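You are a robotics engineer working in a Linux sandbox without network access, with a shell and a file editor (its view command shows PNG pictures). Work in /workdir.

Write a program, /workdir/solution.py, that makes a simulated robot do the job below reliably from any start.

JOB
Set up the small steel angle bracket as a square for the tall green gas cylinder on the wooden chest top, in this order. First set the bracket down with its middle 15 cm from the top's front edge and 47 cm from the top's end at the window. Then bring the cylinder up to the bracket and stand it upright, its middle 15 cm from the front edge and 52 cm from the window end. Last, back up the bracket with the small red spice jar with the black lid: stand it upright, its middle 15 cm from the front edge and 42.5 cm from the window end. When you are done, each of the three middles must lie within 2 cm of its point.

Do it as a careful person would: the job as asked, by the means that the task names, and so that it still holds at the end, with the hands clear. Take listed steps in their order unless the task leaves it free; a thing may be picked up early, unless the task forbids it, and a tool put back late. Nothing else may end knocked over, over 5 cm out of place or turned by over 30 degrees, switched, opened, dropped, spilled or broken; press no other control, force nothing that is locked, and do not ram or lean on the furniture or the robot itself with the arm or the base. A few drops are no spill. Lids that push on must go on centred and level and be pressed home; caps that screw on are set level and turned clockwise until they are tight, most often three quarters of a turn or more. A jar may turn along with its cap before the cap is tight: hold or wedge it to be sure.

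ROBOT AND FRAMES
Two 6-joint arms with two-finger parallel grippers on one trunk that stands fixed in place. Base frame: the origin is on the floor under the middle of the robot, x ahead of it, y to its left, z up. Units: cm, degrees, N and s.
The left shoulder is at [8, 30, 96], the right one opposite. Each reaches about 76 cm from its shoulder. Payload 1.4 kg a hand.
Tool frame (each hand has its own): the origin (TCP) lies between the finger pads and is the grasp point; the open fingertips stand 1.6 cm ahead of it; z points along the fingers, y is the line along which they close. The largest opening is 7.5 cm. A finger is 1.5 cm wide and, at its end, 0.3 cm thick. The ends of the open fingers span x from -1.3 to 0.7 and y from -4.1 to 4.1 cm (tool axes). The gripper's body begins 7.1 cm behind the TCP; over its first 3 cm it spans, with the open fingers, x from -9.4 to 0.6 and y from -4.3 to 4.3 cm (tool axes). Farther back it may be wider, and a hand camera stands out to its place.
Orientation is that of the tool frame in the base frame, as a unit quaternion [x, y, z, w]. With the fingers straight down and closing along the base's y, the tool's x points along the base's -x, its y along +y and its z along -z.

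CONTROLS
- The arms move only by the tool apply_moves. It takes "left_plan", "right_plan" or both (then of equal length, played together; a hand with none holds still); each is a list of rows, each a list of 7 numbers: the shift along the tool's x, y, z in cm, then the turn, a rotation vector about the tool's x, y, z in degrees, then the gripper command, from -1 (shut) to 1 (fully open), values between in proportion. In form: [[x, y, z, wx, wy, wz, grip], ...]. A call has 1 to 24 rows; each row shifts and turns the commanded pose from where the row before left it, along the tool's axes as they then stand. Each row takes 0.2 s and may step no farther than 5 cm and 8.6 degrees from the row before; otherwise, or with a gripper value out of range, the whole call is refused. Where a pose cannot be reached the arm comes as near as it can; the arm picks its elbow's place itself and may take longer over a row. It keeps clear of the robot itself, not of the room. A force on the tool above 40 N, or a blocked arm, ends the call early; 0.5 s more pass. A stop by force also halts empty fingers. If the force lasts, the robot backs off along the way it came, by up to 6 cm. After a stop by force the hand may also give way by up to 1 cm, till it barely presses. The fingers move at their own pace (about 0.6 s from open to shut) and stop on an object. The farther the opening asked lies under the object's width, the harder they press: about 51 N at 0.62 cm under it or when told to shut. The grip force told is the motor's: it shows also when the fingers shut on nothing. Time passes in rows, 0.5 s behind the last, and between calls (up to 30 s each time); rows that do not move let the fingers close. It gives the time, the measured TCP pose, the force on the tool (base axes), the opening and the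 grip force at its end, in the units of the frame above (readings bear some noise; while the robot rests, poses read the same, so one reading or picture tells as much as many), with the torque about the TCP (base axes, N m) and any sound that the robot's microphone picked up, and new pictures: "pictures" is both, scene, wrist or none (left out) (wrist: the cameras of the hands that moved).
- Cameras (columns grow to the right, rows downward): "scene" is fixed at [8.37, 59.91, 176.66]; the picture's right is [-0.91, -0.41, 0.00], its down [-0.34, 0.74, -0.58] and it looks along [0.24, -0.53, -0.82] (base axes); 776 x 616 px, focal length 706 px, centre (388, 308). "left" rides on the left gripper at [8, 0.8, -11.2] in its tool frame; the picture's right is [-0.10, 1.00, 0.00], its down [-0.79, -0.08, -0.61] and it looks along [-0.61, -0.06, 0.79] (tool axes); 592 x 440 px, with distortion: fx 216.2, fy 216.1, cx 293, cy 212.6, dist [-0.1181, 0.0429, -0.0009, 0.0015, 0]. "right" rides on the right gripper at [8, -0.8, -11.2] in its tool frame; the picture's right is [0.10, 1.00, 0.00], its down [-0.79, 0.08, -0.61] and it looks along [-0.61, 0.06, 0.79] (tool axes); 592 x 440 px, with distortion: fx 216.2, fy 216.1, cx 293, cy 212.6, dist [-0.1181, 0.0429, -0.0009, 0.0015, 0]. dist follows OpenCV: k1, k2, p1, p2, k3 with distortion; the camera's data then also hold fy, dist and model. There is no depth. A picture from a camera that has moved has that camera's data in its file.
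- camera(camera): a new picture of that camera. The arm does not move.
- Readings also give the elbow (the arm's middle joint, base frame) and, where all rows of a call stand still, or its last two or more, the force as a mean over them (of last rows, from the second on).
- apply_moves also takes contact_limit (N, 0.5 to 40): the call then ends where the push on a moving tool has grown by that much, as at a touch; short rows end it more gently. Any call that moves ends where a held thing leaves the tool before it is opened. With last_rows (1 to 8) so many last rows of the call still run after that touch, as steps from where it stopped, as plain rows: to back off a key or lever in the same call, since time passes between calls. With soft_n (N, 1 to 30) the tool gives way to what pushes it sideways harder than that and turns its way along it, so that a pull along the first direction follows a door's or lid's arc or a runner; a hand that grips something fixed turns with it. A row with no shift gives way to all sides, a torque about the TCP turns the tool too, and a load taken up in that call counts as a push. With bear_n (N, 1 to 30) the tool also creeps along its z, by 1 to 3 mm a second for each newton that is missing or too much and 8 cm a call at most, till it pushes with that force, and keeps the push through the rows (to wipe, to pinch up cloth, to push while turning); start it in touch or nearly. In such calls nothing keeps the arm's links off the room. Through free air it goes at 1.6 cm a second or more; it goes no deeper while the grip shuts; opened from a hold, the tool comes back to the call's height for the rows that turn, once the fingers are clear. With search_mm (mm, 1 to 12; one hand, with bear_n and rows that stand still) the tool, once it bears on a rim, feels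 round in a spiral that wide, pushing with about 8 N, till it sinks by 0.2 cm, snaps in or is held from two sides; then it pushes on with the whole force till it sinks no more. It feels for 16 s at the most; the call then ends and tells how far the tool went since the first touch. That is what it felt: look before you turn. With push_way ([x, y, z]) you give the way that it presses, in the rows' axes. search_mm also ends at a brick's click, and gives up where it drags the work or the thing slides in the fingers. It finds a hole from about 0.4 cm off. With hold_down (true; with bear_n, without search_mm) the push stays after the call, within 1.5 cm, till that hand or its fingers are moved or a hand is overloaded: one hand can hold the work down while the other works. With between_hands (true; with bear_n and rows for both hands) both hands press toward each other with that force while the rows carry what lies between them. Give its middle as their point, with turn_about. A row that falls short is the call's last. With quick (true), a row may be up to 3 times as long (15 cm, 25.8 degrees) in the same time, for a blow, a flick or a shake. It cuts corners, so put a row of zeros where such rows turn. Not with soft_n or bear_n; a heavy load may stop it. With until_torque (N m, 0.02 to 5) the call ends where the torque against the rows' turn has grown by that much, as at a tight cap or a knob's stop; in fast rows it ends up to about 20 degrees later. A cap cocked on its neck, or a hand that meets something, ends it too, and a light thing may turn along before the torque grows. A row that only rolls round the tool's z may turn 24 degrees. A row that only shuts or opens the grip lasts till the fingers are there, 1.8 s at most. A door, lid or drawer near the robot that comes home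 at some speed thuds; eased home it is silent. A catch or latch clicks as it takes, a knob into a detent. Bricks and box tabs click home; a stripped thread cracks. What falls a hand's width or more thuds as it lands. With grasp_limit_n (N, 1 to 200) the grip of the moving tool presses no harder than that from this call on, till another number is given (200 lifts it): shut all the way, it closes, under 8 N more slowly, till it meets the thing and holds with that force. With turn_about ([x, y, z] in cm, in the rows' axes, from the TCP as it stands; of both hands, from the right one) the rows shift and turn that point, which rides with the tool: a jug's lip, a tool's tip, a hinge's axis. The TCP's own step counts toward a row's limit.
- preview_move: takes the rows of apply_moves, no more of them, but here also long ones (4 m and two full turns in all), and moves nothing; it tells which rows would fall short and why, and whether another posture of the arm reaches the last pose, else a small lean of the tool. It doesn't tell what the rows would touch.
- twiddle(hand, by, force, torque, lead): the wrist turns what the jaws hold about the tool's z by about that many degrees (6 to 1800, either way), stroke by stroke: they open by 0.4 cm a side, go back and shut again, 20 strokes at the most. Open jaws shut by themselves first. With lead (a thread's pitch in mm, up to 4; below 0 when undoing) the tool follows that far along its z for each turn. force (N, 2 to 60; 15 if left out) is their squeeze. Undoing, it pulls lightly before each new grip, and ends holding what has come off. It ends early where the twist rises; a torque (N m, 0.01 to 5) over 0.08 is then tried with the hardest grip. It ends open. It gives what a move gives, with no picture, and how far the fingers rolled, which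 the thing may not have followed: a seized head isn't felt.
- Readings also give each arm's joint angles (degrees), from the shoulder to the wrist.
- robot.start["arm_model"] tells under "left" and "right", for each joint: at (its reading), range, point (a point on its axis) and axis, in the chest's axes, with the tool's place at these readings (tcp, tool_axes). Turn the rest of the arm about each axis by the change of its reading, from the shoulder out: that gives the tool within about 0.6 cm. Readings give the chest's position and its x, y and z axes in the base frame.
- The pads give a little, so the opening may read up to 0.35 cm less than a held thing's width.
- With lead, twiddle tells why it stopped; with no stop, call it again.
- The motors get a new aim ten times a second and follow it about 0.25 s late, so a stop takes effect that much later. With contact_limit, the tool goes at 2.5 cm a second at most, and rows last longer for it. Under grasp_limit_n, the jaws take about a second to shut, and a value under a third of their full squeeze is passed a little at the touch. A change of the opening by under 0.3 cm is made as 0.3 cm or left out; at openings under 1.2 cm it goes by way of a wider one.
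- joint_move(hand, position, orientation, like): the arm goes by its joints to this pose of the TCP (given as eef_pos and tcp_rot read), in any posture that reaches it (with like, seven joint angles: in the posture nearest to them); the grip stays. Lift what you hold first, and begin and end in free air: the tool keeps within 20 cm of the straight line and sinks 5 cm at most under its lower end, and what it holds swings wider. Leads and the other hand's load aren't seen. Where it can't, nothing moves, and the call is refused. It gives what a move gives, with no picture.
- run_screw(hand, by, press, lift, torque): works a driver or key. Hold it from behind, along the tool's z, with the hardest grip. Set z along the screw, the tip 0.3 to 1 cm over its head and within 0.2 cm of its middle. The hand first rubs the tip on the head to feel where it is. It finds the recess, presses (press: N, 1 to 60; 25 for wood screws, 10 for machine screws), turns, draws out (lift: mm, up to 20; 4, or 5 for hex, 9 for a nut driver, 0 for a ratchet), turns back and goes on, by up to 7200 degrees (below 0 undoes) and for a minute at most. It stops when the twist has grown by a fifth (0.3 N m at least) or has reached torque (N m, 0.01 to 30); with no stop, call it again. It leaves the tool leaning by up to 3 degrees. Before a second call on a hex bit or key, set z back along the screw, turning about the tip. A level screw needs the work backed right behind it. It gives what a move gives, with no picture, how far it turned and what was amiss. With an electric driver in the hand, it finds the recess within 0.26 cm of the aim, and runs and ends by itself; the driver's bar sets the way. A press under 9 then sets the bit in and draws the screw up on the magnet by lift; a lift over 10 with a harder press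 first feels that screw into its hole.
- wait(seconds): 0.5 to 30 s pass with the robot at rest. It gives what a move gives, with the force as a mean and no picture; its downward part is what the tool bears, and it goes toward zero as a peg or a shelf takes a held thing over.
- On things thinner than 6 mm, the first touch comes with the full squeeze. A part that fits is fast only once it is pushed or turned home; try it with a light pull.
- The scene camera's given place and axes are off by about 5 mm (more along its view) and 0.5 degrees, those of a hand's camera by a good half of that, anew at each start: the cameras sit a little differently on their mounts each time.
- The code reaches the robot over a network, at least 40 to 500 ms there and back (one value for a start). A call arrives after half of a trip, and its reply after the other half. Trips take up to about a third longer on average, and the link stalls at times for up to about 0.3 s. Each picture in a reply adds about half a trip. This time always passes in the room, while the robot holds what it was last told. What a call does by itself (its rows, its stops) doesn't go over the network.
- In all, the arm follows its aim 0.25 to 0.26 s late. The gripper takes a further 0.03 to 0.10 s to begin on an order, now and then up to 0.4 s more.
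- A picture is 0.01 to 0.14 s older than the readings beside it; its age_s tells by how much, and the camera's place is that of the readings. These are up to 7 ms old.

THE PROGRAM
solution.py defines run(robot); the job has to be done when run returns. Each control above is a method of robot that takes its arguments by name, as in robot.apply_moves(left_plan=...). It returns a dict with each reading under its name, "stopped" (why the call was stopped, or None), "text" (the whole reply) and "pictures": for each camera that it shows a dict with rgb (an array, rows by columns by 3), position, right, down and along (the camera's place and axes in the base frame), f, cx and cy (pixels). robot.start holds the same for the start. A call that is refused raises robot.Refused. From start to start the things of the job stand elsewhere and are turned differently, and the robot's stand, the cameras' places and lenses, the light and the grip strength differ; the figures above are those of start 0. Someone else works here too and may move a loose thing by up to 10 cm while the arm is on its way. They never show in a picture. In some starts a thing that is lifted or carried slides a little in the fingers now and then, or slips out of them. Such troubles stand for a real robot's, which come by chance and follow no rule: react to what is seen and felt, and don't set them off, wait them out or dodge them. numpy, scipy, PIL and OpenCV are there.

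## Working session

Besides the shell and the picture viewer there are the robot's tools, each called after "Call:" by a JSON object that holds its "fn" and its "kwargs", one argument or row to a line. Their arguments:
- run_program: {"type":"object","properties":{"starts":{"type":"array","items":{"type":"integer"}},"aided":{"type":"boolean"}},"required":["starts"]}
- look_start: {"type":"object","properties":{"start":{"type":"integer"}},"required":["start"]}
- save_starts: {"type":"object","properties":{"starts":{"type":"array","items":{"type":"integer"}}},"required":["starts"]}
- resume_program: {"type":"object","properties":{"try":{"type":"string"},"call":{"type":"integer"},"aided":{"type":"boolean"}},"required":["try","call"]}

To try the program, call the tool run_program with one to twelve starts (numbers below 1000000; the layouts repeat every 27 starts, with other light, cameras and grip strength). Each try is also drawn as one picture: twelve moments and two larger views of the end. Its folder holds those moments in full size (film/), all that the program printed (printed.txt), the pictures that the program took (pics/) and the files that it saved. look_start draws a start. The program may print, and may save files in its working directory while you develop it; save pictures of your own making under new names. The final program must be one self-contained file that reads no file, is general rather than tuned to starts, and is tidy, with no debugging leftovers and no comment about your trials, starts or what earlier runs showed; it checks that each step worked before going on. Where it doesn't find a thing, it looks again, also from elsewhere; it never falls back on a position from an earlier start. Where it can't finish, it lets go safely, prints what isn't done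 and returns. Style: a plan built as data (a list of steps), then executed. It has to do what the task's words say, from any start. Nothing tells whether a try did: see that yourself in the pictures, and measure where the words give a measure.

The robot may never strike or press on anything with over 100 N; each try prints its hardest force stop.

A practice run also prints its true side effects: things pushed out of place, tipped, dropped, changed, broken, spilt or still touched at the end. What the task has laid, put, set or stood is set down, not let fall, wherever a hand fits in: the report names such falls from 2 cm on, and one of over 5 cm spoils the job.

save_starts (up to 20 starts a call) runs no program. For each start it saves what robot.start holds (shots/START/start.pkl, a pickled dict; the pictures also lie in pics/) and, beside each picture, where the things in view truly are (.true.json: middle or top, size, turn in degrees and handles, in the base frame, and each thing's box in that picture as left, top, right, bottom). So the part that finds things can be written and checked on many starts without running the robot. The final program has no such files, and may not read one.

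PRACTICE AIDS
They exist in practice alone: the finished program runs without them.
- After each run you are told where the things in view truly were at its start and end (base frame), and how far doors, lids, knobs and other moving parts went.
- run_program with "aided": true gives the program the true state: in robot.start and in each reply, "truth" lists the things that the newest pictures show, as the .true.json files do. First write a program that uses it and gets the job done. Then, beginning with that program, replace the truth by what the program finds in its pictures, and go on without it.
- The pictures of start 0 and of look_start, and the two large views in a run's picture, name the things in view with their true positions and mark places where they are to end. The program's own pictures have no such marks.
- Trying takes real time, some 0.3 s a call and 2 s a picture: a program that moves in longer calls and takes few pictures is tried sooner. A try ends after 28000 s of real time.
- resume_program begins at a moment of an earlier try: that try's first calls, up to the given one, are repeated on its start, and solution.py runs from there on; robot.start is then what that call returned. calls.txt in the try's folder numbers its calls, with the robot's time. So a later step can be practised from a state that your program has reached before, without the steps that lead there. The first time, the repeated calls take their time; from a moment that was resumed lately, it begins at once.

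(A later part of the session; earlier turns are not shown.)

```bash
cd /workdir/dev; cat src/5_plan.py
```

```text
# ---------------------------------------------------------------- planning

@dataclass(frozen=True)
class Handling:
    """How a thing is taken."""
    spot: tuple       # the point of the thing that comes between the pads
    pad: tuple        # where that point lies in the tool frame
    tilts: tuple      # leans of the fingers, the best first
    grips: tuple      # (heading from the thing's x or None for any, width, opening), the best first


HANDLING = {
    CYLINDER: Handling((0, 0, 2.3), (-0.4, 0, -0.4), (60, 70, 50), ((None, 5.7, 7.5),)),
    JAR: Handling((0, 0, 1.7), (-0.3, 0, 0.0), (50, 60, 40, 30), ((None, 4.4, 7.0), (None, 4.4, 6.0))),
    BRACKET: Handling((-1.4, 0, 0.5), (-0.25, 0, 0.6), (35, 25, 45, 15),
                      ((90, 0.2, 2.2), (-90, 0.2, 2.2), (0, 2.0, 3.8), (180, 2.0, 3.8))),
}
SWINGS = (0, -15, 15, -30, 30, -45, 45, -60, 60)
STAND_OFF = 9.0
CARRY_HEIGHT = 1.5
RELEASE_PLAY = 1.6
FREE_DETOURS = box((0, -6, -12), (0, -8, 8), (0, 6, 12))
LEVEL_DETOURS = box((0, -3, 3, -6, 6, 10), (0, -4, 4), (0,))


def backed(pose, distance):
    return pose @ frame((0, 0, -distance))


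def raised(pose, height):
    return nudged(pose, height * UP)


@dataclass(frozen=True)
class Grasp:
    """A way to take a thing: the hand, where the thing is to sit in it, and the opening."""
    side: str
    hold: np.ndarray
    width: float
    opening: float

    def tool(self, thing_pose):
        return thing_pose @ inverse(self.hold)

    def fits(self, opening):
        """Whether shut fingers with this opening hold the thing."""
        return abs(opening - self.width) < min(0.6, 0.6 * self.width)


class Planner:
    """Finds grasps and ways that the arms can reach and that touch nothing."""

    def __init__(self, sight):
        self.sight = sight
        self.tried = []   # the tool poses of the grasps chosen so far

    def gaps(self, points, ignored):
        """How far the points keep from the top, the wall behind it and each thing."""
        front = self.sight.top.corner[0]
        beside = np.maximum(front - points[:, 0], 0)
        over = points[:, 2] - TOP_Z
        return [np.where(beside > 0, np.hypot(beside, np.maximum(over, 0)), over).min(),
                front + TOP_DEPTH - points[:, 0].max(),
                *(gap(points, *other) for other in self.sight.others(ignored).items())]

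    def room(self, arm, poses, opening, ignored=None, hold=None, seed=None):
        """The gaps at each tool pose, or None where the arm cannot follow.

        With a hold, the ignored thing rides in the hand and has to stay over the top.
        """
        hand, joints, rows = np.concatenate(hand_pieces(opening)), seed, []
        for pose in poses:
            joints = arm.solve(pose, joints)
            if joints is None or arm.slack(joints) < 4:
                return None
            row = self.gaps(np.concatenate([placed(pose, hand), *arm.links(joints)]), ignored)
            if hold is not None:
                cargo = np.concatenate(body(ignored, pose @ hold))
                row += [cargo[:, 0].min() - self.sight.top.corner[0], *self.gaps(cargo, ignored)[1:]]
            rows.append(row)
        return np.array(rows)

    def route(self, arm, start, end, opening, cargo=None, hold=None, margin=1.5):
        """Waypoints to the end that keep the margin, or as much of it as both ends leave."""
        ends = self.room(arm, [start, end], opening, cargo, hold, arm.joints)
        if ends is None:
            ends = self.room(arm, [end], opening, cargo, hold, arm.joints)
        if ends is None:
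            return None
        least = np.minimum(margin, ends.min(0) - 0.2)
        middle = nudged(start, *(part / 2 for part in difference(start, end)))
        shifts = sorted(LEVEL_DETOURS if cargo else FREE_DETOURS, key=np.linalg.norm)[1:]
        ways = [[end]] + [[nudged(pose, shift) for pose in vias] + [end]
                          for shift in shifts for vias in ([middle], [end], [start], [start, end])]
        for way in ways:
            room = self.room(arm, through(start, way, 1.5, 8), opening, cargo, hold, arm.joints)
            if room is not None and (room >= least).all():
                return way
        return None

    def offers(self, shape):
        """All ways to take a thing where it stands, each with how awkward it is."""
        handling, pose, rated = HANDLING[shape], self.sight.poses[shape], []
        for side, arm in self.sight.arms.items():
            reach = pose[:3, 3] - arm.points[0]
            for rank, (turn, width, opening) in enumerate(handling.grips):
                swings = SWINGS if turn is None else [wrapped(bearing(pose[:3, 0]) + turn - bearing(reach))]
                for swing, (tilt_rank, tilt) in itertools.product(swings, enumerate(handling.tilts)):
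                    tool = tool_pose(placed(pose, np.array(handling.spot)), bearing(reach) + swing, tilt)
                    hold = frame(handling.pad) @ inverse(tool) @ pose
                    cost = abs(swing) / 20 + tilt_rank + rank / 4 + abs(reach[1]) / 5
                    if abs(swing) < 80:
                        rated.append((cost, Grasp(side, hold, width, opening)))
        return rated

    def entry(self, arm, shape, tool, opening):
        """The least gap to the other things as the hand comes to a pose or leaves it."""
        poses = [backed(tool, distance) for distance in np.linspace(0, STAND_OFF, 5)]
        room = self.room(arm, poses, opening, shape)
        return -np.inf if room is None else room[:, 1:].min()

    def rest_pose(self, shape, spot, yaw):
        """A thing standing at the spot, or a little beside it where a neighbour is very near."""
        def room(pose):
            points = np.concatenate(body(shape, pose))
            return min([0.9, *(gap(points, *other) for other in self.sight.others(shape).items())])

        shifts = sorted(box((0,), np.arange(-0.8, 0.81, 0.1), (0,)), key=np.linalg.norm)
        best = max((nudged(standing(shape, spot, yaw), shift) for shift in shifts), key=room)
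        return best if room(best) > 0.2 else None

    def landing(self, shape, grasp, spot):
        """The pose in which a thing that is held like this can be set down at the spot, or None."""
        arm = self.sight.arms[grasp.side]
        natural = bearing(spot - arm.points[0, :2]) if shape.round else 0
        closing = grasp.tool(standing(shape, spot))[:3, 1]
        for margin, swing in itertools.product((0.8, 0.2), SWINGS):
            pose = self.rest_pose(shape, spot, natural + swing + 90 - bearing(closing))
            if pose is not None and self.entry(arm, shape, grasp.tool(pose), grasp.width + RELEASE_PLAY) > margin:
                return pose
        return None

    def carry_route(self, shape, grasp, start, end):
        """The tool's waypoints that take a thing low over the top from one pose to another."""
        start, end = (raised(grasp.tool(pose), CARRY_HEIGHT) for pose in (start, end))
        return self.route(self.sight.arms[grasp.side], start, end, grasp.width, shape, grasp.hold)

    def grasp(self, shape, spot):
        """The best Grasp with which the thing can be taken and brought to the spot, or None."""
        pose, rated = self.sight.poses[shape], []
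        for cost, grasp in self.offers(shape):
            tool = grasp.tool(pose)
            room = self.entry(self.sight.arms[grasp.side], shape, tool, grasp.opening)
            repeats = sum(np.all(np.less(apart(tool, tried), (2, 8))) for tried in self.tried)
            if room > 0.15:
                rated.append((cost + 4 * max(0, 1.2 - room) + 2 * repeats, grasp))
        for _, grasp in sorted(rated, key=lambda offer: offer[0])[:12]:
            end = self.landing(shape, grasp, spot)
            if end is not None and self.carry_route(shape, grasp, pose, end):
                self.tried.append(grasp.tool(pose))
                return grasp
        return None

    def spots_aside(self, shape, goals):
        """Spots near a thing that are well clear of the goals and the other things."""
        here = self.sight.poses[shape][:2, 3]
        taken = [*goals, *(pose[:2, 3] for pose in self.sight.others(shape).values())]
        spots = [self.sight.top.point(x, y) for x in (8, 12, 16, 20) for y in range(15, 90, 3)]
        spots = [spot for spot in spots if np.linalg.norm(taken - spot, axis=1).min() > 9]
        return sorted(spots, key=lambda spot: np.linalg.norm(spot - here))[:5]
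```

```bash
cd /workdir/dev; cat src/4_sight.py
```

```text
def level_grid(xs, ys, spacing):
    """Points in the top's plane, as rows along x and columns along y."""
    x, y = np.meshgrid(np.arange(*xs, spacing), np.arange(*ys, spacing), indexing="ij")
    return np.stack([x, y, np.full_like(x, TOP_Z)], 2)


def peaks(heat, count, apart):
    """The indices of the highest positive spots of a map."""
    tops = np.argwhere((heat == cv2.dilate(heat, np.ones((apart, apart)))) & (heat > 0))
    return sorted(map(tuple, tops), key=lambda spot: -heat[spot])[:count]


@dataclass
class Sighting:
    """A pose of a thing and how well the pictures bear it out."""
    pose: np.ndarray
    evidence: float   # pixels that speak for it, less those against it
    telling: float    # the same for its most telling part, in the best view
    area: float       # its pixels that nothing hides
    share: float      # how much of it is in sight in the best view

    @property
    def in_sight(self):
        return self.share > 0.25

    @property
    def good(self):
        return self.in_sight and self.evidence > max(12, 0.2 * self.area)

    @property
    def likely(self):
        return self.in_sight and self.evidence > max(12, 0.05 * self.area)


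class Sight:
    """What the cameras have told of the top, the things on it and the arms.

    All places count in the frame of the scene camera as fitted to the top's edges.
    """

    SCENE_DOUBT = np.eye(6)
    MOUNT_DOUBT = np.diag(np.array([0.3, 0.3, 0.2, 0.3, 0.3, 0.3]) ** 2)

    def __init__(self, arms):
        self.arms = arms
        self.top = self.scene_pose = None
        self.poses = {}     # the last known pose of each thing
        self.seen = set()   # the things that the latest look has borne out

    def open_view(self, name, picture):
        """A view in which the robot is masked."""
        view = View(picture)
        if name in self.arms:
            view.pose = self.arms[name].pose @ self.arms[name].mount
        elif self.scene_pose is not None:
            view.pose = self.scene_pose
        for side, arm in self.arms.items():
            margin = 3 if side == name else 2 if arm.measured else 12
            view.free *= 1 - view.cover(arm.pieces(whole=side != name), margin)
        return view

    def find_top(self, picture):
        """Finds the top and fits the scene camera to it; tells whether that worked."""
        view, spacing = self.open_view("scene", picture), 0.25
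        grid = level_grid((10, 110), (-90, 90), spacing)
        wood = view.at((2 * view.colours["wood"] - 1) * view.free, grid)
        slab = np.ones((round(TOP_DEPTH / spacing), round(TOP_LENGTH / spacing)), np.float32)
        for spot in peaks(cv2.matchTemplate(wood, slab, cv2.TM_CCORR), 1, 3):
            top = Top(grid[spot])
            fitting = view.align(lambda pose: [("wood", top.outline(pose))],
                                 self.SCENE_DOUBT, (25, 12, 6, 4, 3))[2]
            if fitting >= 50:
                self.top, self.scene_pose = top, view.pose
        return self.top is not None

    def fit_mount(self, side, picture):
        """Corrects the hand camera's place on the hand by the fingers that it sees."""
        arm, view = self.arms[side], View(picture)
        view.pose = arm.mount
        fingers = hand_pieces(arm.opening)[:4]
        fitting = view.align(lambda pose: [("dark", view.outline(piece, pose)) for piece in fingers],
                             self.MOUNT_DOUBT, (8, 5, 3))[2]
        if fitting >= 25:
            arm.mount = view.pose

    def fit_arm(self, side, picture):
        """Measures where a hand truly is from the top's edges and the standing cylinder."""
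        arm = self.arms[side]
        view = self.open_view(side, picture)
        free = view.free
        view.pose, doubt, slopes = arm.expect()
        if arm.held:
            view.free = free * (1 - view.cover(body(arm.held, arm.pose @ arm.hold), 6))
        marks = [(colour, placed(self.poses[CYLINDER], points))
                 for colour, points in CYLINDER.parts if CYLINDER in self.seen]

        def outlines(pose):
            return [("wood", self.top.outline(pose)),
                    *((colour, view.outline(points, pose)) for colour, points in marks)]

        reaches = (20, 10, 5, 3) if arm.measured else (40, 25, 12, 6, 4, 3)
        correction, doubt_left, fitting = view.align(outlines, doubt, reaches)
        if fitting >= 20:
            arm.learn(slopes, correction, doubt_left)
        view.pose, view.free = arm.pose @ arm.mount, free
        return view

    def look(self, pictures, shapes):
        """Looks for these things in a scene picture and hand pictures of one moment."""
        holders = [arm for arm in self.arms.values() if arm.held]
        self.poses.update({arm.held: arm.pose @ arm.hold for arm in holders})
        loose = [shape for shape in shapes if all(arm.held is not shape for arm in holders)]
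        scene = self.open_view("scene", pictures["scene"])
        scene.weigh(self.top)
        self.seen = {CYLINDER} if CYLINDER in loose and self.locate(CYLINDER, [scene]) else set()
        views = [self.fit_arm(side, pictures[side]) for side in self.arms if side in pictures]
        views.append(self.open_view("scene", pictures["scene"]))
        for view in views:
            view.weigh(self.top)
        for arm in holders:
            self.locate_held(arm, views)
        for shape in loose:
            if shape in self.seen or self.locate(shape, views):
                self.seen.add(shape)
            elif shape not in self.poses:
                break   # a part of it could be taken for one of the smaller things

    def others(self, shape):
        return {other: pose for other, pose in self.poses.items() if other is not shape}

    def unhidden(self, view, shape, pose=None):
        """The pixels free of the robot and of other things; given a pose, of nearer things."""
        def distance(place):
            return np.linalg.norm(place[:2, 3] - view.pose[:2, 3])

        solids = [solid for other, place in self.others(shape).items() for solid in body(other, place)
                  if pose is None or distance(place) < distance(pose)]
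        return view.free * (1 - view.cover(solids, 1))

    def fit(self, shape, views, pose_of, steps=(), known=True):
        """The best Sighting among the poses pose_of(*values), with values starting at zero.

        A known pose is given up only as far as the pictures clearly speak for another.
        """
        values = np.zeros(len(steps))
        frees = [self.unhidden(view, shape, pose_of(*values) if known else None) for view in views]

        def matches(trial):
            pose = pose_of(*trial)
            return np.array([view.match(shape, pose, free) for view, free in zip(views, frees)])

        if steps:
            pull = known * (6 + 0.5 * np.sqrt(matches(values)[..., 1].sum()))
            options = dict(initial_simplex=np.r_[[values], np.eye(len(steps))], xatol=0.05, fatol=1)
            values = minimize(lambda units: pull * np.linalg.norm(units) - matches(units * steps)[..., 0].sum(),
                              values, method="Nelder-Mead", options=options).x * steps
        evidence, area, whole = matches(values).T
        return Sighting(pose_of(*values), evidence.sum(), evidence[0].max(), area.sum(),
                        (area.sum(0) / (whole.sum(0) + 1)).max())

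    def fit_standing(self, shape, views, pose, known):
        """The best Sighting of a thing on the top near the pose."""
        if shape.round:
            return self.fit(shape, views, lambda x, y: nudged(pose, (x, y, 0)), (0.4, 0.4), known)
        return self.fit(shape, views, lambda x, y, yaw: nudged(pose, (x, y, 0), (0, 0, yaw)),
                        (0.3, 0.3, 15), known)

    def stands_alone(self, shape, views, pose):
        """Whether a thing here is clear of the others; a small one needs bare wood around it."""
        def wood_around(view):
            ring = (view.cover(solids, 7) - view.cover(solids, 3)) * view.on_top
            return (ring * view.free * view.colours["wood"]).sum() / (ring.sum() + 1)

        solids = body(shape, pose)
        points = np.vstack([*solids, pose[:3, 3]])
        return (all(gap(points, *other) > -0.5 for other in self.others(shape).items())
                and (shape in (CYLINDER, JAR) or max(map(wood_around, views)) > 0.7))

    def search(self, shape, views):
        """The good Sightings of a thing at the likeliest spots of the whole top."""
        x, y, _ = self.top.corner
        grid, heat = level_grid((x, x + TOP_DEPTH), (y, y + TOP_LENGTH), 0.25), 0
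        for view, (colour, points) in itertools.product(views, shape.parts):
            image = view.evidence[colour] * self.unhidden(view, shape) * (view.on_top if colour == "lid" else 1)
            height = points[:, 2].mean() + shape.height / 2
            size = int(4 * np.ptp(points[:, 1]))
            heat = heat + cv2.blur(view.at(image + 0.6 * np.abs(image), grid + UP * height), (size, size))
        yaws = (0,) if shape.round else range(0, 360, 45)
        sightings = [self.fit_standing(shape, views, standing(shape, grid[spot], yaw), known=False)
                     for spot in peaks(heat, 3, 17) for yaw in yaws]
        return [sighting for sighting in sightings if sighting.good and sighting.telling > 15
                and self.stands_alone(shape, views, sighting.pose)]

    def locate(self, shape, views):
        """Finds a thing where it was, or else anywhere on the top; tells whether it is seen."""
        last, gone = self.poses.get(shape), True
        if last is not None:
            before = self.fit(shape, views, lambda: last)
            if not before.in_sight:
                return False
            near = self.fit_standing(shape, views, last, known=True)
            if near.likely and apart(last, near.pose)[0] < 0.8:
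                self.poses[shape] = near.pose
                return True
            gone = before.evidence < 0
        sightings = [sighting for sighting in self.search(shape, views)
                     if gone or apart(last, sighting.pose)[0] < 4]
        if sightings:
            best = max(sightings, key=lambda sighting: sighting.evidence).pose
            if gone or apart(last, best)[0] > 0.8:
                self.poses[shape] = best
        return bool(sightings)

    def locate_held(self, arm, views):
        """Measures how a thing has slid between the fingers, if it is large enough to tell."""
        tool, hold = arm.pose, arm.hold
        if arm.held.round:
            sighting = self.fit(arm.held, views, lambda x, z, turn: tool @ frame((x, 0, z), (0, turn, 0)) @ hold,
                                (0.3, 0.3, 2))
            if sighting.good:
                arm.hold = inverse(tool) @ sighting.pose
        self.poses[arm.held] = tool @ arm.hold
```

```bash
cd /workdir/dev; cat src/3_view.py
```

```text
# ---------------------------------------------------------------- pictures

def camera_pose(picture):
    pose = frame(picture["position"])
    axes = np.c_[picture["right"], picture["down"], picture["along"]]
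    pose[:3, :3] = Rotation.from_matrix(axes).as_matrix()
    return pose


def sample(image, pixels):
    """The image's values at a two-dimensional array of pixels; zero beyond its border."""
    return cv2.remap(image, pixels.astype(np.float32), None, cv2.INTER_LINEAR)


class View:
    """A picture free of distortion, with its camera's pose and its colours sorted out."""

    def __init__(self, picture):
        self.pose = camera_pose(picture)
        self.focus = np.array([picture["f"], picture.get("fy", picture["f"])])
        self.centre = np.array([picture["cx"], picture["cy"]])
        rgb = np.asarray(picture["rgb"], np.float32)
        self.free = np.ones(rgb.shape[:2], np.float32)
        if picture.get("dist") is not None:
            lens = np.r_[np.c_[np.diag(self.focus), self.centre], [[0, 0, 1]]]
            rgb, self.free = (cv2.undistort(image, lens, np.asarray(picture["dist"], float))
                              for image in (rgb, self.free))
        self.rgb = cv2.GaussianBlur(rgb, (0, 0), 0.6)

        # Hues count from the wood's own hue, which cancels the camera's colour cast.
        red, light, blue = np.moveaxis(np.log(self.rgb + 6), 2, 0)
        red, blue = red - light, blue - light
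        wooden = (red - blue > 0.3) & (red > 0.05) & (blue < -0.15)
        if wooden.any():
            red, blue, light = (part - np.median(part[wooden]) for part in (red, blue, light))
        green = -red - 0.62 * blue
        self.light, self.grey = light, blue - red
        self.plain = ramp(np.abs(green), 0.24, 0.14)
        black = ramp(light + np.maximum(red, 0), -0.7, -1.1) * ramp(green, 0.22, 0.1)
        self.colours = {
            "wood": ramp(self.grey, 0.48, 0.2) * self.plain,
            "green": ramp(green, 0.1, 0.22) * ramp(red, -0.1, -0.18),
            "brass": ramp(blue, -0.06, -0.18) * ramp(green, 0.06, 0.13),
            "red": ramp(green, -0.08, -0.22),
            "lid": np.maximum(black, ramp(self.grey, 0.3, 0.55) * ramp(light, 0.3, 0.05) * self.plain),
            "dark": ramp(light, -0.15, -0.5) * ramp(self.grey, 0.15, 0.35) * self.plain,
        }

    def project(self, points, pose=None):
        """The pixels and the depths of points."""
        pose = self.pose if pose is None else pose
        local = (points - pose[:3, 3]) @ pose[:3, :3]
        depth = local[..., 2]
        return local[..., :2] / np.maximum(depth, 0.5)[..., None] * self.focus + self.centre, depth

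    def at(self, image, points):
        """What an image of this view holds at a two-dimensional array of points."""
        pixels, depth = self.project(points)
        return sample(image, pixels) * (depth > 2)

    def cover(self, pieces, margin=0):
        """The mask of the pixels that convex pieces cover, grown by margin pixels."""
        mask = np.zeros(self.free.shape, np.uint8)
        for points in pieces:
            pixels, depth = self.project(points)
            if np.count_nonzero(depth > 1) > 2:
                cv2.fillConvexPoly(mask, cv2.convexHull(np.rint(pixels[depth > 1]).astype(np.int32)), 1)
        grow = cv2.dilate if margin > 0 else cv2.erode
        disc = cv2.getStructuringElement(cv2.MORPH_ELLIPSE, (2 * abs(margin) + 1,) * 2)
        return grow(mask, disc).astype(np.float32)

    def weigh(self, top):
        """For each part's colour, how each pixel speaks for it (up to 1) or against it (-1)."""
        self.on_top = on_top = self.cover([top.surface], -1)
        wood = self.colours["wood"] * on_top * self.free + 1e-4
        share = cv2.blur(wood, (35, 35))
        grey, light = (part - cv2.blur(part * wood, (35, 35)) / share for part in (self.grey, self.light))
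        mirror = np.maximum(ramp(grey, 0.06, 0.24), ramp(np.abs(light), 0.1, 0.34))
        lid = self.colours["lid"] * np.maximum(on_top, ramp(self.light, -0.3, -0.7))
        soft = cv2.GaussianBlur(np.log(self.rgb + 6), (0, 0), 1.0)
        steepness = np.sqrt(np.sum(np.square(np.gradient(soft, axis=(0, 1))), 0).mean(2))
        edge = ramp(steepness, 0.02, 0.045) * ramp(steepness / (cv2.dilate(steepness, np.ones((5, 5))) + 1e-6), 0.2, 0.9)
        self.evidence = {
            "green": 2 * self.colours["green"] - 1,
            "brass": 2 * self.colours["brass"] - 1,
            "red": 1.2 * self.colours["red"] - 0.2,
            "lid": 2 * lid - 1,
            "steel": (2 * ramp(grey, 0.12, 0.42) - 1) * self.plain * on_top,
            "mirror": (1.4 * mirror - 0.4) * self.plain * on_top,
            "edge": 2 * edge - 1,
            "pale": (3 * ramp(light, 0.1, 0.24) * self.colours["wood"] - 0.3) * on_top,
        }

    def match(self, shape, pose, free):
        """For each part of a thing, the picture's evidence and its area in sight and in all.

        A part that mirrors the wood also counts by the edges along its outline.
        """
        parts = [(colour, *self.project(placed(pose, points))) for colour, points in shape.parts]
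        left, totals = 1.0, np.zeros((len(parts), 3))
        corners = np.concatenate([pixels for _, pixels, _ in parts])
        low = np.maximum(corners.min(0).astype(int) - 2, 0)
        high = np.minimum(corners.max(0).astype(int) + 4, free.shape[::-1])
        if min(depth.min() for _, _, depth in parts) < 7 or (high <= low).any():
            return totals
        stride = int(np.sqrt(np.prod(high - low)) / 70) + 1
        window = np.s_[low[1]:high[1]:stride, low[0]:high[0]:stride]
        rows, columns = (np.arange(s.start, s.stop, stride, dtype=np.float32) for s in window)
        for index, (colour, pixels, _) in sorted(enumerate(parts), key=lambda part: part[1][2].mean()):
            hull = cv2.convexHull(pixels.astype(np.float32))[:, 0]
            sides = np.roll(hull, -1, 0) - hull
            sides /= np.hypot(*sides.T)[:, None] + 1e-9
            inside = ((sides[:, :1] * (rows - hull[:, 1:]))[:, :, None]
                      - (sides[:, 1:] * (columns - hull[:, :1]))[:, None, :]).min(0)
            face = np.clip(0.5 + inside / stride, 0, 1) * left
            left, cues = left - face, {colour: face}
            if colour == "mirror":
                rim = np.clip(2 - np.abs(inside), 0, 1)
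                cues = {"edge": rim, colour: face * min(1, 0.7 * rim.sum() / (face.sum() + 1))}
            for cue, mask in cues.items():
                seen = mask * free[window]
                totals[index] += (seen * self.evidence[cue][window]).sum(), seen.sum(), mask.sum()
        return totals * stride ** 2

    def outline(self, points, pose):
        """A convex solid's outline: points on it, and for each a point a little farther inside."""
        pixels, depth = self.project(points, pose)
        if depth.min() < 2:
            return points[:0], points[:0], points[:0]
        order = cv2.convexHull(pixels.astype(np.float32), returnPoints=False)[:, 0]
        order = np.r_[order, order[0]]
        way = np.r_[0, np.cumsum(np.linalg.norm(np.diff(pixels[order], axis=0), axis=1))]
        stops = np.linspace(0, way[-1], int(np.clip(way[-1] / 5, 12, 60)), endpoint=False)
        here, onward = (np.stack([np.interp(s, way, column) for column in points[order].T], 1)
                        for s in (stops, stops + 0.5))
        return here, onward, np.broadcast_to(points.mean(0), here.shape)

    def find_edges(self, colour, outline, pose, reach):
        """Looks across an outline for the colour's border; gives points, pixels and normals."""
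        (here, depth), (onward, _), (inner, _) = (self.project(points, pose) for points in outline)
        normals = (onward - here)[:, ::-1] * (1, -1)
        normals *= np.sign(np.sum(normals * (here - inner), 1))[:, None]
        normals /= np.hypot(*normals.T)[:, None] + 1e-9

        def across(offsets):
            return here[:, None] + offsets[..., None] * normals[:, None]

        line = across(np.arange(-reach - 3, reach + 4))
        windows, free = (np.lib.stride_tricks.sliding_window_view(sample(image, line), 7, axis=1)
                         for image in (self.colours[colour], self.free))
        drop = windows @ np.array([1, 1, 1, 0, -1, -1, -1]) / 3 * free.min(2)
        best = np.argmax(drop - 0.1 * np.abs(np.linspace(-1, 1, 2 * reach + 1)), 1)
        fine = (best - reach)[:, None] + np.arange(-2.5, 2.6, 0.5)
        shades = sample(self.rgb, across(fine))
        steepness = np.sum((shades[:, 2:] - shades[:, :-2]) ** 2, 2)
        steepness = np.maximum(steepness - 0.4 * steepness.max(1, keepdims=True), 1e-6)
        offsets = np.sum(steepness * fine[:, 1:-1], 1) / steepness.sum(1)
        found = (depth > 2) & (drop[np.arange(len(best)), best] > 0.4)
        return outline[0][found], (here + offsets[:, None] * normals)[found], normals[found]

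    def align(self, outlines, doubt, reaches):
        """Corrects the camera's pose until known outlines lie on the picture's edges.

        outlines(pose) gives (colour, outline) pairs. Returns the correction, the doubt
        that is left of it, and the number of edge points that fit.
        """
        start, correction = self.pose, np.zeros(6)
        prior = np.linalg.cholesky(np.linalg.inv(doubt)).T
        for reach in reaches:
            edges = [self.find_edges(colour, outline, self.pose, reach)
                     for colour, outline in outlines(self.pose) if len(outline[0])]
            points, pixels, normals = (np.concatenate(part) for part in zip(*edges))

            def misses(trial):
                moved = self.project(points, nudged(start, trial[:3], trial[3:]))[0]
                return np.sum((moved - pixels) * normals, 1)

            def costs(trial):
                miss = misses(trial) / max(0.7, reach / 6)
                return np.r_[0.5 * np.sign(miss) * np.sqrt(np.log1p(miss ** 2)), prior @ trial]

            fit = least_squares(costs, correction, max_nfev=15)
            correction = fit.x
            self.pose = nudged(start, correction[:3], correction[3:])
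        fitting = np.count_nonzero(np.abs(misses(correction)) < 1.2)
        return correction, np.linalg.inv(fit.jac.T @ fit.jac), fitting


class Top:
    """The chest top, by the corner where its front edge meets its end at the window."""

    def __init__(self, corner):
        self.corner = np.array([corner[0], corner[1], TOP_Z])
        self.surface = self.corner + block((0, TOP_DEPTH), (0, TOP_LENGTH), (0, 0), 3.0)

    def point(self, from_front, from_window):
        return self.corner[:2] + (from_front, from_window)

    def outline(self, pose):
        """The wood's border as seen from the pose, in the form of View.outline."""
        corners = self.corner + np.array([(0, 0, 0), (TOP_DEPTH, 0, 0),
                                          (TOP_DEPTH, TOP_LENGTH, 0), (0, TOP_LENGTH, 0)])
        sides = []
        for start, end in zip(corners, np.roll(corners, -1, 0)):
            length = np.linalg.norm(end - start)
            along = (end - start) / length
            inward = np.cross(UP, along)
            edge = start + np.arange(1.5, length - 1, 1.25)[:, None] * along
            side_shows = (pose[:3, 3] - start) @ inward < 0
            border = edge - UP * TOP_THICKNESS * side_shows
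            sides.append((border, border + 0.1 * along, edge + 0.5 * inward))
        return tuple(np.concatenate(part) for part in zip(*sides))
```

```bash
cd /workdir/dev; cat src/1_shapes.py src/2_arm.py; cat devlog.py build.py
```

```text
"""Set up the angle bracket, the gas cylinder and the spice jar in a row on the chest top.

The scene camera measures the top's edges and the things on it. The hand cameras measure
where the hands truly are. Each thing is carried low over the top, set down, and measured
again. Units are cm, degrees and N; poses are 4 x 4 matrices.
"""

import itertools
from dataclasses import dataclass, replace

import cv2
import numpy as np
from scipy.optimize import least_squares, minimize
from scipy.spatial.transform import Rotation

TOP_Z, TOP_DEPTH, TOP_LENGTH, TOP_THICKNESS = 88.5, 37.0, 102.0, 2.4
UP = np.array([0.0, 0.0, 1.0])
FULL_OPENING = 7.5


class Trouble(Exception):
    """A step did not go as planned."""


# ---------------------------------------------------------------- geometry

def frame(place=(0, 0, 0), turn=(0, 0, 0)):
    """The pose at a place, turned by a rotation vector."""
    pose = np.eye(4)
    pose[:3, :3] = cv2.Rodrigues(np.radians(np.asarray(turn, float)))[0]
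    pose[:3, 3] = place
    return pose


def inverse(pose):
    return np.linalg.inv(pose)


def placed(pose, points):
    return points @ pose[:3, :3].T + pose[:3, 3]


def turn_of(pose):
    return Rotation.from_matrix(pose[:3, :3]).as_rotvec(degrees=True)


def nudged(pose, shift=(0, 0, 0), turn=(0, 0, 0)):
    """The pose shifted along the base's axes and turned about its own origin."""
    result = frame(turn=turn) @ pose
    result[:3, 3] = pose[:3, 3] + shift
    return result


def difference(start, end):
    """The shift and the turn with which nudged() takes start to end."""
    return end[:3, 3] - start[:3, 3], turn_of(end @ inverse(start))


def apart(first, second):
    """The distance and the angle between two poses."""
    return tuple(np.linalg.norm(part) for part in difference(first, second))


def between(start, end, step, turn_step):
    """Poses on the straight way from start to end, without the start."""
    shift, turn = difference(start, end)
    count = int(max(np.linalg.norm(shift) / step, np.linalg.norm(turn) / turn_step)) + 1
    return [nudged(start, shift * k / count, turn * k / count) for k in range(1, count + 1)]


def through(start, waypoints, step, turn_step):
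    return [pose for leg in zip([start] + waypoints, waypoints) for pose in between(*leg, step, turn_step)]


def bearing(vector):
    return np.degrees(np.arctan2(vector[1], vector[0]))


def wrapped(angle, period=360):
    return (angle + period / 2) % period - period / 2


def tool_pose(place, heading, tilt):
    """Fingers that close horizontally and lean by tilt from straight down toward heading."""
    return frame(place, (0, 0, heading)) @ frame(turn=(0, 180 - tilt, 0))


def ramp(value, low, high):
    return np.clip((value - low) / (high - low), 0, 1).astype(np.float32)


def lathe(*profile):
    """Points of a round solid about z from its (height, radius) pairs."""
    angles = np.linspace(0, 2 * np.pi, 24, endpoint=False)
    return np.array([[r * np.cos(a), r * np.sin(a), z] for z, r in profile for a in angles])


def box(xs, ys, zs):
    return np.array(list(itertools.product(xs, ys, zs)), float)


def wedge(first, second, spacing=1.2):
    """Points that fill the solid between two rectangles, each given as (xs, ys, z)."""
    def cuts(ends):
        return np.linspace(0, 1, int(np.abs(np.diff(ends)).max() / spacing) + 2)

    xs, ys, zs = (np.array(pair, float) for pair in zip(first, second))
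    u, v, w = (part.ravel() for part in np.meshgrid(cuts(xs), cuts(ys), cuts(zs)))
    x, y = (np.outer(1 - w, ends[0]) + np.outer(w, ends[1]) for ends in (xs, ys))
    return np.c_[x[:, 0] * (1 - u) + x[:, 1] * u, y[:, 0] * (1 - v) + y[:, 1] * v,
                 zs[0] * (1 - w) + zs[1] * w]


def block(xs, ys, zs, spacing=1.2):
    return wedge((xs, ys, zs[0]), (xs, ys, zs[1]), spacing)


# ---------------------------------------------------------------- shapes

@dataclass(frozen=True, eq=False)
class Shape:
    """A thing about its middle, with z up when it stands."""
    name: str
    height: float
    weight: float
    core: tuple     # half sides of a rectangle; grown by the radius, it is the footprint
    radius: float
    parts: tuple    # (colour, corner points) of the convex parts that show, the most telling first
    solids: tuple   # corner points of the convex solids that it fills

    @property
    def round(self):
        return not any(self.core)


_CYLINDER_BODY = lathe((-9.7, 2.65), (-9.3, 2.85), (5.3, 2.85), (7.9, 1.05))
_CYLINDER_VALVE = lathe((7.9, 0.85), (9.7, 0.85))
_BRACKET_FOOT = box((-1.5, 1.5), (-1, 1), (-1.5, -1.3))
_BRACKET_LEG = box((-1.5, -1.3), (-1, 1), (-1.5, 1.5))
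_KNOB_HEAD = lathe((-1.3, 1.0), (-0.7, 1.5), (-0.1, 1.0))
_KNOB_STEM = lathe((-0.1, 0.7), (1.3, 0.7))

CYLINDER = Shape("gas cylinder", 19.4, 6.4, (0, 0), 2.9,
                 parts=(("green", _CYLINDER_BODY), ("brass", _CYLINDER_VALVE)),
                 solids=(_CYLINDER_BODY, _CYLINDER_VALVE))
JAR = Shape("spice jar", 7.5, 0.8, (0, 0), 2.2,
            parts=(("red", lathe((-3.15, 1.93), (-0.7, 1.93))),
                   ("lid", lathe((3.0, 1.88), (3.7, 1.88)))),
            solids=(lathe((-3.75, 2.2), (2.2, 2.2), (3.75, 1.95)),))
BRACKET = Shape("angle bracket", 3.0, 0.15, (1.5, 1.0), 0.0,
                parts=(("steel", _BRACKET_FOOT), ("mirror", _BRACKET_LEG)),
                solids=(_BRACKET_FOOT, _BRACKET_LEG))
KNOB = Shape("wooden knob", 2.6, 0.1, (0, 0), 1.5,
             parts=(("pale", _KNOB_HEAD), ("pale", _KNOB_STEM)),
             solids=(_KNOB_HEAD, _KNOB_STEM))

# A finger's sections from its tip backward: x range, thickness, z.
FINGER = (((-0.9, 0.5), 0.35, 1.5), ((-2.6, 0.5), 0.8, -1.1),
          ((-7.6, 0.5), 2.65, -5.1), ((-7.6, 0.5), 2.65, -6.6))
FINGER_PIECES = [wedge((xs, (0.05, t), z), (next_xs, (0.05, next_t), next_z))
                 for (xs, t, z), (next_xs, next_t, next_z) in zip(FINGER, FINGER[1:])]
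HAND_BODY = [block((-9.4, 0.6), (-4.3, 4.3), (-6.6, -9.5), 2.0),
             block((-7.4, -1.4), (-3.0, 3.0), (-9.0, -20.0), 3.0)]
HAND_CAMERA = [block((7.0, 10.6), (-2.2, 2.2), (-10.4, -14.0), 2.0),
               block((-1.4, 7.0), (-1.3, 1.3), (-12.0, -13.4), 2.0)]


def hand_pieces(opening, camera=True):
    """The hand's convex pieces as points in the tool frame."""
    fingers = [(piece + (0, opening / 2, 0)) * (1, side, 1)
               for piece in FINGER_PIECES for side in (1, -1)]
    return fingers + HAND_BODY + (HAND_CAMERA if camera else [])


def standing(shape, spot, yaw=0.0):
    return frame((spot[0], spot[1], TOP_Z + shape.height / 2), (0, 0, yaw))


def below(shape, pose):
    """A thing standing straight under where it hangs."""
    return standing(shape, pose[:2, 3], bearing(pose[:3, 0]))


def body(shape, pose):
    return [placed(pose, solid) for solid in shape.solids]


def lean(pose):
    """The angle by which a thing is off upright."""
    return np.degrees(np.arccos(np.clip(pose[2, 2], -1, 1)))


def underside(shape, pose):
    """How far the thing's lowest point is above the top."""
    return np.concatenate(body(shape, pose))[:, 2].min() - TOP_Z


def gap(points, shape, pose):
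    """The least distance from the points to the envelope of a thing."""
    local = (points - pose[:3, 3]) @ pose[:3, :3]
    across = np.hypot(*np.maximum(np.abs(local[:, :2]) - shape.core, 0).T) - shape.radius
    along = np.abs(local[:, 2]) - shape.height / 2
    outside = np.hypot(np.maximum(across, 0), np.maximum(along, 0))
    return (outside + np.minimum(np.maximum(across, along), 0)).min()


# ---------------------------------------------------------------- arm model

class Arm:
    """One arm's kinematics, with what pictures have told about its reading errors.

    The error terms are six fixed joint offsets, a shift of the whole arm, and six terms
    of joint play that hold only from one look to the next.
    """

    JOINTS = [0, 1, 3, 4, 5, 6]
    ERROR_SPREAD = np.array([0.7, 0.7, 0.7, 3.0, 2.5, 2.5, 2.0, 2.0, 1.0])
    PLAY_SPREAD = np.array([0.15, 0.2, 0.2, 0.5, 0.4, 0.4])
    STIFFNESS = np.array([140, 140, 140, 17.5, 17.5, 17.5])   # N cm for a degree
    FRICTION = np.array([0.2, 0.5, 0.55, 0.35, 0.25, 0.3])    # degrees of command that it swallows

    def __init__(self, side, start):
        model, chest = start["arm_model"][side], np.array(start["chest position"])
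        self.side = side
        self.zero = np.array(model["at"])[self.JOINTS]
        self.limits = np.array(model["range"])[self.JOINTS]
        self.points = np.array(model["point"])[self.JOINTS] + chest
        self.axes = np.array(model["axis"])[self.JOINTS]
        self.tool = frame(model["tcp"] + chest)
        self.tool[:3, :3] = Rotation.from_matrix(np.transpose(model["tool_axes"])).as_matrix()
        self.errors, self.measured = np.zeros(15), False
        self.doubt = np.diag(np.r_[self.ERROR_SPREAD, self.PLAY_SPREAD] ** 2)
        self.grip = 1.0                # the gripper's command
        self.held = self.hold = None   # the thing in the fingers and its pose in the tool frame
        self.read(start)
        self.reset_command()
        self.mount = inverse(self.reading) @ camera_pose(start["pictures"][side])

    def read(self, reply):
        self.joints = np.array(reply[f"{self.side}_joint angles"])[self.JOINTS]
        self.opening = reply[f"{self.side}_width"]
        self.reading = self.chain(self.joints)[0]

    def reset_command(self):
        self.command = self.joints               # the joint angles last commanded
        self.load, self.bias = 0.0, np.zeros(6)  # the weight and the other lag that they make up for

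    def chain(self, joints):
        """The tool's pose and each joint's point and axis, free of errors."""
        motion, points, axes = np.eye(4), [], []
        for point, axis, angle in zip(self.points, self.axes, joints - self.zero):
            points.append(placed(motion, point))
            axes.append(motion[:3, :3] @ axis)
            swing = frame(turn=axis * angle)
            swing[:3, 3] = point - swing[:3, :3] @ point
            motion = motion @ swing
        return motion @ self.tool, np.array(points), np.array(axes)

    def true_chain(self, joints):
        tool, points, axes = self.chain(joints + self.errors[:6] + self.errors[9:])
        return nudged(tool, self.errors[6:9]), points + self.errors[6:9], axes

    @property
    def pose(self):
        """Where the tool truly is."""
        return self.true_chain(self.joints)[0]

    @staticmethod
    def jacobian(place, points, axes):
        return np.r_[np.radians(np.cross(axes, place - points)).T, axes.T]

    def solve(self, pose, seed=None):
        """The joint readings that truly put the tool at the pose, or None."""
        joints = self.zero if seed is None else seed
        weights = np.repeat([1.0, 0.35], 3)
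        for _ in range(30):
            tool, points, axes = self.true_chain(joints)
            miss = np.concatenate(difference(tool, pose)) * weights
            if np.linalg.norm(miss) < 0.02:
                return joints
            slopes = self.jacobian(tool[:3, 3], points, axes) * weights[:, None]
            step = np.linalg.solve(slopes.T @ slopes + 2e-4 * np.eye(6), slopes.T @ miss)
            joints = np.clip(joints + step * min(1, 25 / np.abs(step).max()), *self.limits.T)
        return None

    def sag(self, joints):
        """How far the load bends the soft joints."""
        tool, points, axes = self.chain(joints)
        middle = (tool @ self.hold if self.held else tool)[:3, 3]
        return np.sum(np.cross(middle - points, UP * self.load) * axes, 1) / self.STIFFNESS

    def commands(self, poses, load):
        """The joint commands that lead the tool through true poses despite sag and friction.

        A greater load is taken up before the move, a lesser one is given off after it.
        """
        lag = self.command - self.joints - self.sag(self.joints) - self.bias
        friction = np.clip(lag, -self.FRICTION, self.FRICTION)
        self.bias = self.bias + lag - friction
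        change = np.linspace(self.load, load, 5)[1:]
        stages = [(pose, max(load, self.load)) for pose in poses]
        if load > self.load:
            stages[:0] = [(self.pose, part) for part in change]
        elif load < self.load:
            stages += [(poses[-1], part) for part in change]
        joints, commands = self.joints, []
        for pose, part in stages:
            before, joints = joints, self.solve(pose, joints)
            if joints is None:
                raise Trouble(f"the {self.side} hand cannot reach its aim")
            if part != self.load:
                self.load, self.bias = part, 0.4 * self.bias
            friction = np.clip(friction + 5 * (joints - before), -self.FRICTION, self.FRICTION)
            commands.append(joints + self.sag(joints) + self.bias + friction)
        return commands

    def relax(self):
        """The joint commands with which the arm stops bearing and pressing where it is."""
        self.load, self.bias = 0.0, np.zeros(6)
        return list(np.linspace(self.command, self.joints, 4)[1:])

    def slack(self, joints):
        """How many degrees the joints have to spare; negative where the camera meets the arm."""
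        tool, points, _ = self.chain(joints)
        upper_arm = np.r_[np.linspace(points[0], points[1], 3), np.linspace(points[1], points[2], 9)]
        if np.linalg.norm(upper_arm - placed(tool, HAND_CAMERA[0].mean(0)), axis=1).min() < 7:
            return -1.0
        spare = np.minimum(joints - self.limits[:, 0], self.limits[:, 1] - joints)
        return min(spare.min(), joints[2] - 20)

    def links(self, joints):
        """The upper arm, the forearm and the wrist as points."""
        _, points, axes = self.true_chain(joints)
        cube = box(*[(-3.3, 3.3)] * 3)
        motor = points[4] + np.outer((-5, 5), axes[4])
        return [(np.linspace(a, b, 8)[:, None] + cube).reshape(-1, 3)
                for a, b in (points[1:3], points[2:4], points[3:5], motor)]

    def pieces(self, whole):
        """Convex pieces of the hand where it truly is; if whole, with its camera and the arm."""
        pose = self.pose
        hand = [placed(pose, piece) for piece in hand_pieces(self.opening, whole)]
        return hand + (self.links(self.joints) if whole else [])

    def expect(self):
        """The hand camera's likely pose, its doubt, and how the error terms move it."""
        self.errors[9:] = self.doubt[9:] = self.doubt[:, 9:] = 0
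        self.doubt[9:, 9:] = np.diag((self.PLAY_SPREAD * (3 if self.held is CYLINDER else 1)) ** 2)
        tool, points, axes = self.true_chain(self.joints)
        camera = tool @ self.mount
        by_joints = self.jacobian(camera[:3, 3], points, axes)
        slopes = np.c_[by_joints, np.eye(6)[:, :3], by_joints]
        return camera, slopes @ self.doubt @ slopes.T, slopes

    def learn(self, slopes, correction, doubt_left):
        """Takes a measured correction of the camera's pose into the error terms."""
        doubt = slopes @ self.doubt @ slopes.T
        gain = self.doubt @ slopes.T @ np.linalg.inv(doubt)
        self.errors += gain @ correction
        self.doubt -= gain @ (doubt - doubt_left) @ gain.T
        self.measured = True


import pickle as _pickle, traceback as _tb, time as _time
_NAMES={CYLINDER:'soda gas cylinder',JAR:'paprika jar',BRACKET:'angle bracket',KNOB:'spare wooden knob'}
_run=run
def run(robot):
    log=[('start',{},robot.start)]; out=open('trace.txt','w'); truth={}; looks=[]
    def note(r):
        for t in r.get('truth') or []: truth[t['name']]=t
    note(robot.start)
    def f(v): return '['+' '.join(f'{x:.2f}' for x in np.ravel(v))+']'
    class R:
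        start=robot.start; Refused=robot.Refused
        def apply_moves(s,**k):
            r=robot.apply_moves(**k); log.append(('apply_moves',k,r)); note(r)
            fr=[x.name for x in _tb.extract_stack()[:-1] if x.name not in ('send','run','execute','<module>','hold_still','_look')][-2:]
            for side in ('left','right'):
                if side+'_plan' in k:
                    print(f"#{len(log)-1} t{r['t']} {'.'.join(fr)} {side[0]} n{len(k[side+'_plan'])} p{r[side+'_eef_pos']} F{r[side+'_contact_force']} w{r[side+'_width']} g{r[side+'_grasp_force']} {r['stopped'] or ''} {[(a,r[a]) for a in r if 'reach' in a or 'sound' in a or 'heard' in a] or ''}",file=out,flush=True)
            return r
    look0=Sight.look
    def _look(self,pictures,shapes):
        looks.append(dict(call=len(log)-1,shapes=[x.name for x in shapes],held={k:(a.held.name,a.hold) for k,a in self.arms.items() if a.held},poses={k.name:v for k,v in self.poses.items()}))
        look0(self,pictures,shapes); s='     '
        for side,a in self.arms.items():
            if side in pictures:
                d=difference(a.reading,a.pose); s+=f' {side[0]}err{f(d[0])}{f(d[1])}'
                if a.held: s+=f' hold{f(a.hold[:3,3])} lean{lean(self.poses[a.held]):.1f} under{underside(a.held,self.poses[a.held]):.2f}'
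        s+='\n     '
        off=self.top.corner-(np.array(truth['canning chest top']['top'])-(17,51,0)) if truth else None
        fresh={t['name'] for t in log[-1][2].get('truth') or []}
        for sh in shapes:
            nm=_NAMES[sh]; s+=' '+nm.split()[-1][:4]+('' if sh in self.seen else '*' if any(a.held is sh for a in self.arms.values()) else '?')
            if sh not in self.poses: s+='LOST'; continue
            p=self.poses[sh]
            if nm in fresh:
                t=truth[nm]; s+=f" e{f(p[:3,3]-off-t['centre'])}"+(f" y{wrapped(bearing(p[:3,0])-t['yaw']):.0f}" if sh is BRACKET else '')+(f" TILT{t['tilt']}" if t['tilt'] else '')
                if sh is not KNOB: s+=f" @{t['centre']}"
            else: s+=' '+f(p[:3,3]-self.top.corner)+(f" y{bearing(p[:3,0]):.0f}" if sh is BRACKET else '')
        print(s,file=out,flush=True)
    Sight.look=_look
    try: _run(R())
    finally:
        Sight.look=look0
        out.close()
        small=[(a,k,dict(r,pictures={c:{x:y for x,y in p.items() if x!='rgb'} for c,p in (r.get('pictures') or {}).items()})) for a,k,r in log]
        with open('log.pkl','wb') as fh: _pickle.dump(small,fh)
        with open('looks.pkl','wb') as fh: _pickle.dump(looks,fh)
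import glob,sys
parts=[open(f).read().strip('\n') for f in sorted(glob.glob('/workdir/dev/src/[0-9]*.py'))]
text='\n\n\n'.join(parts)+'\n'
open('/workdir/dev/sol.py','w').write(text)
if len(sys.argv)>1:
    extra=''.join('\n\n'+open(f).read() for f in sys.argv[1:] if f!='final')
    open('/workdir/solution.py','w').write(text+extra)
print(len(text.splitlines()),'lines')
```

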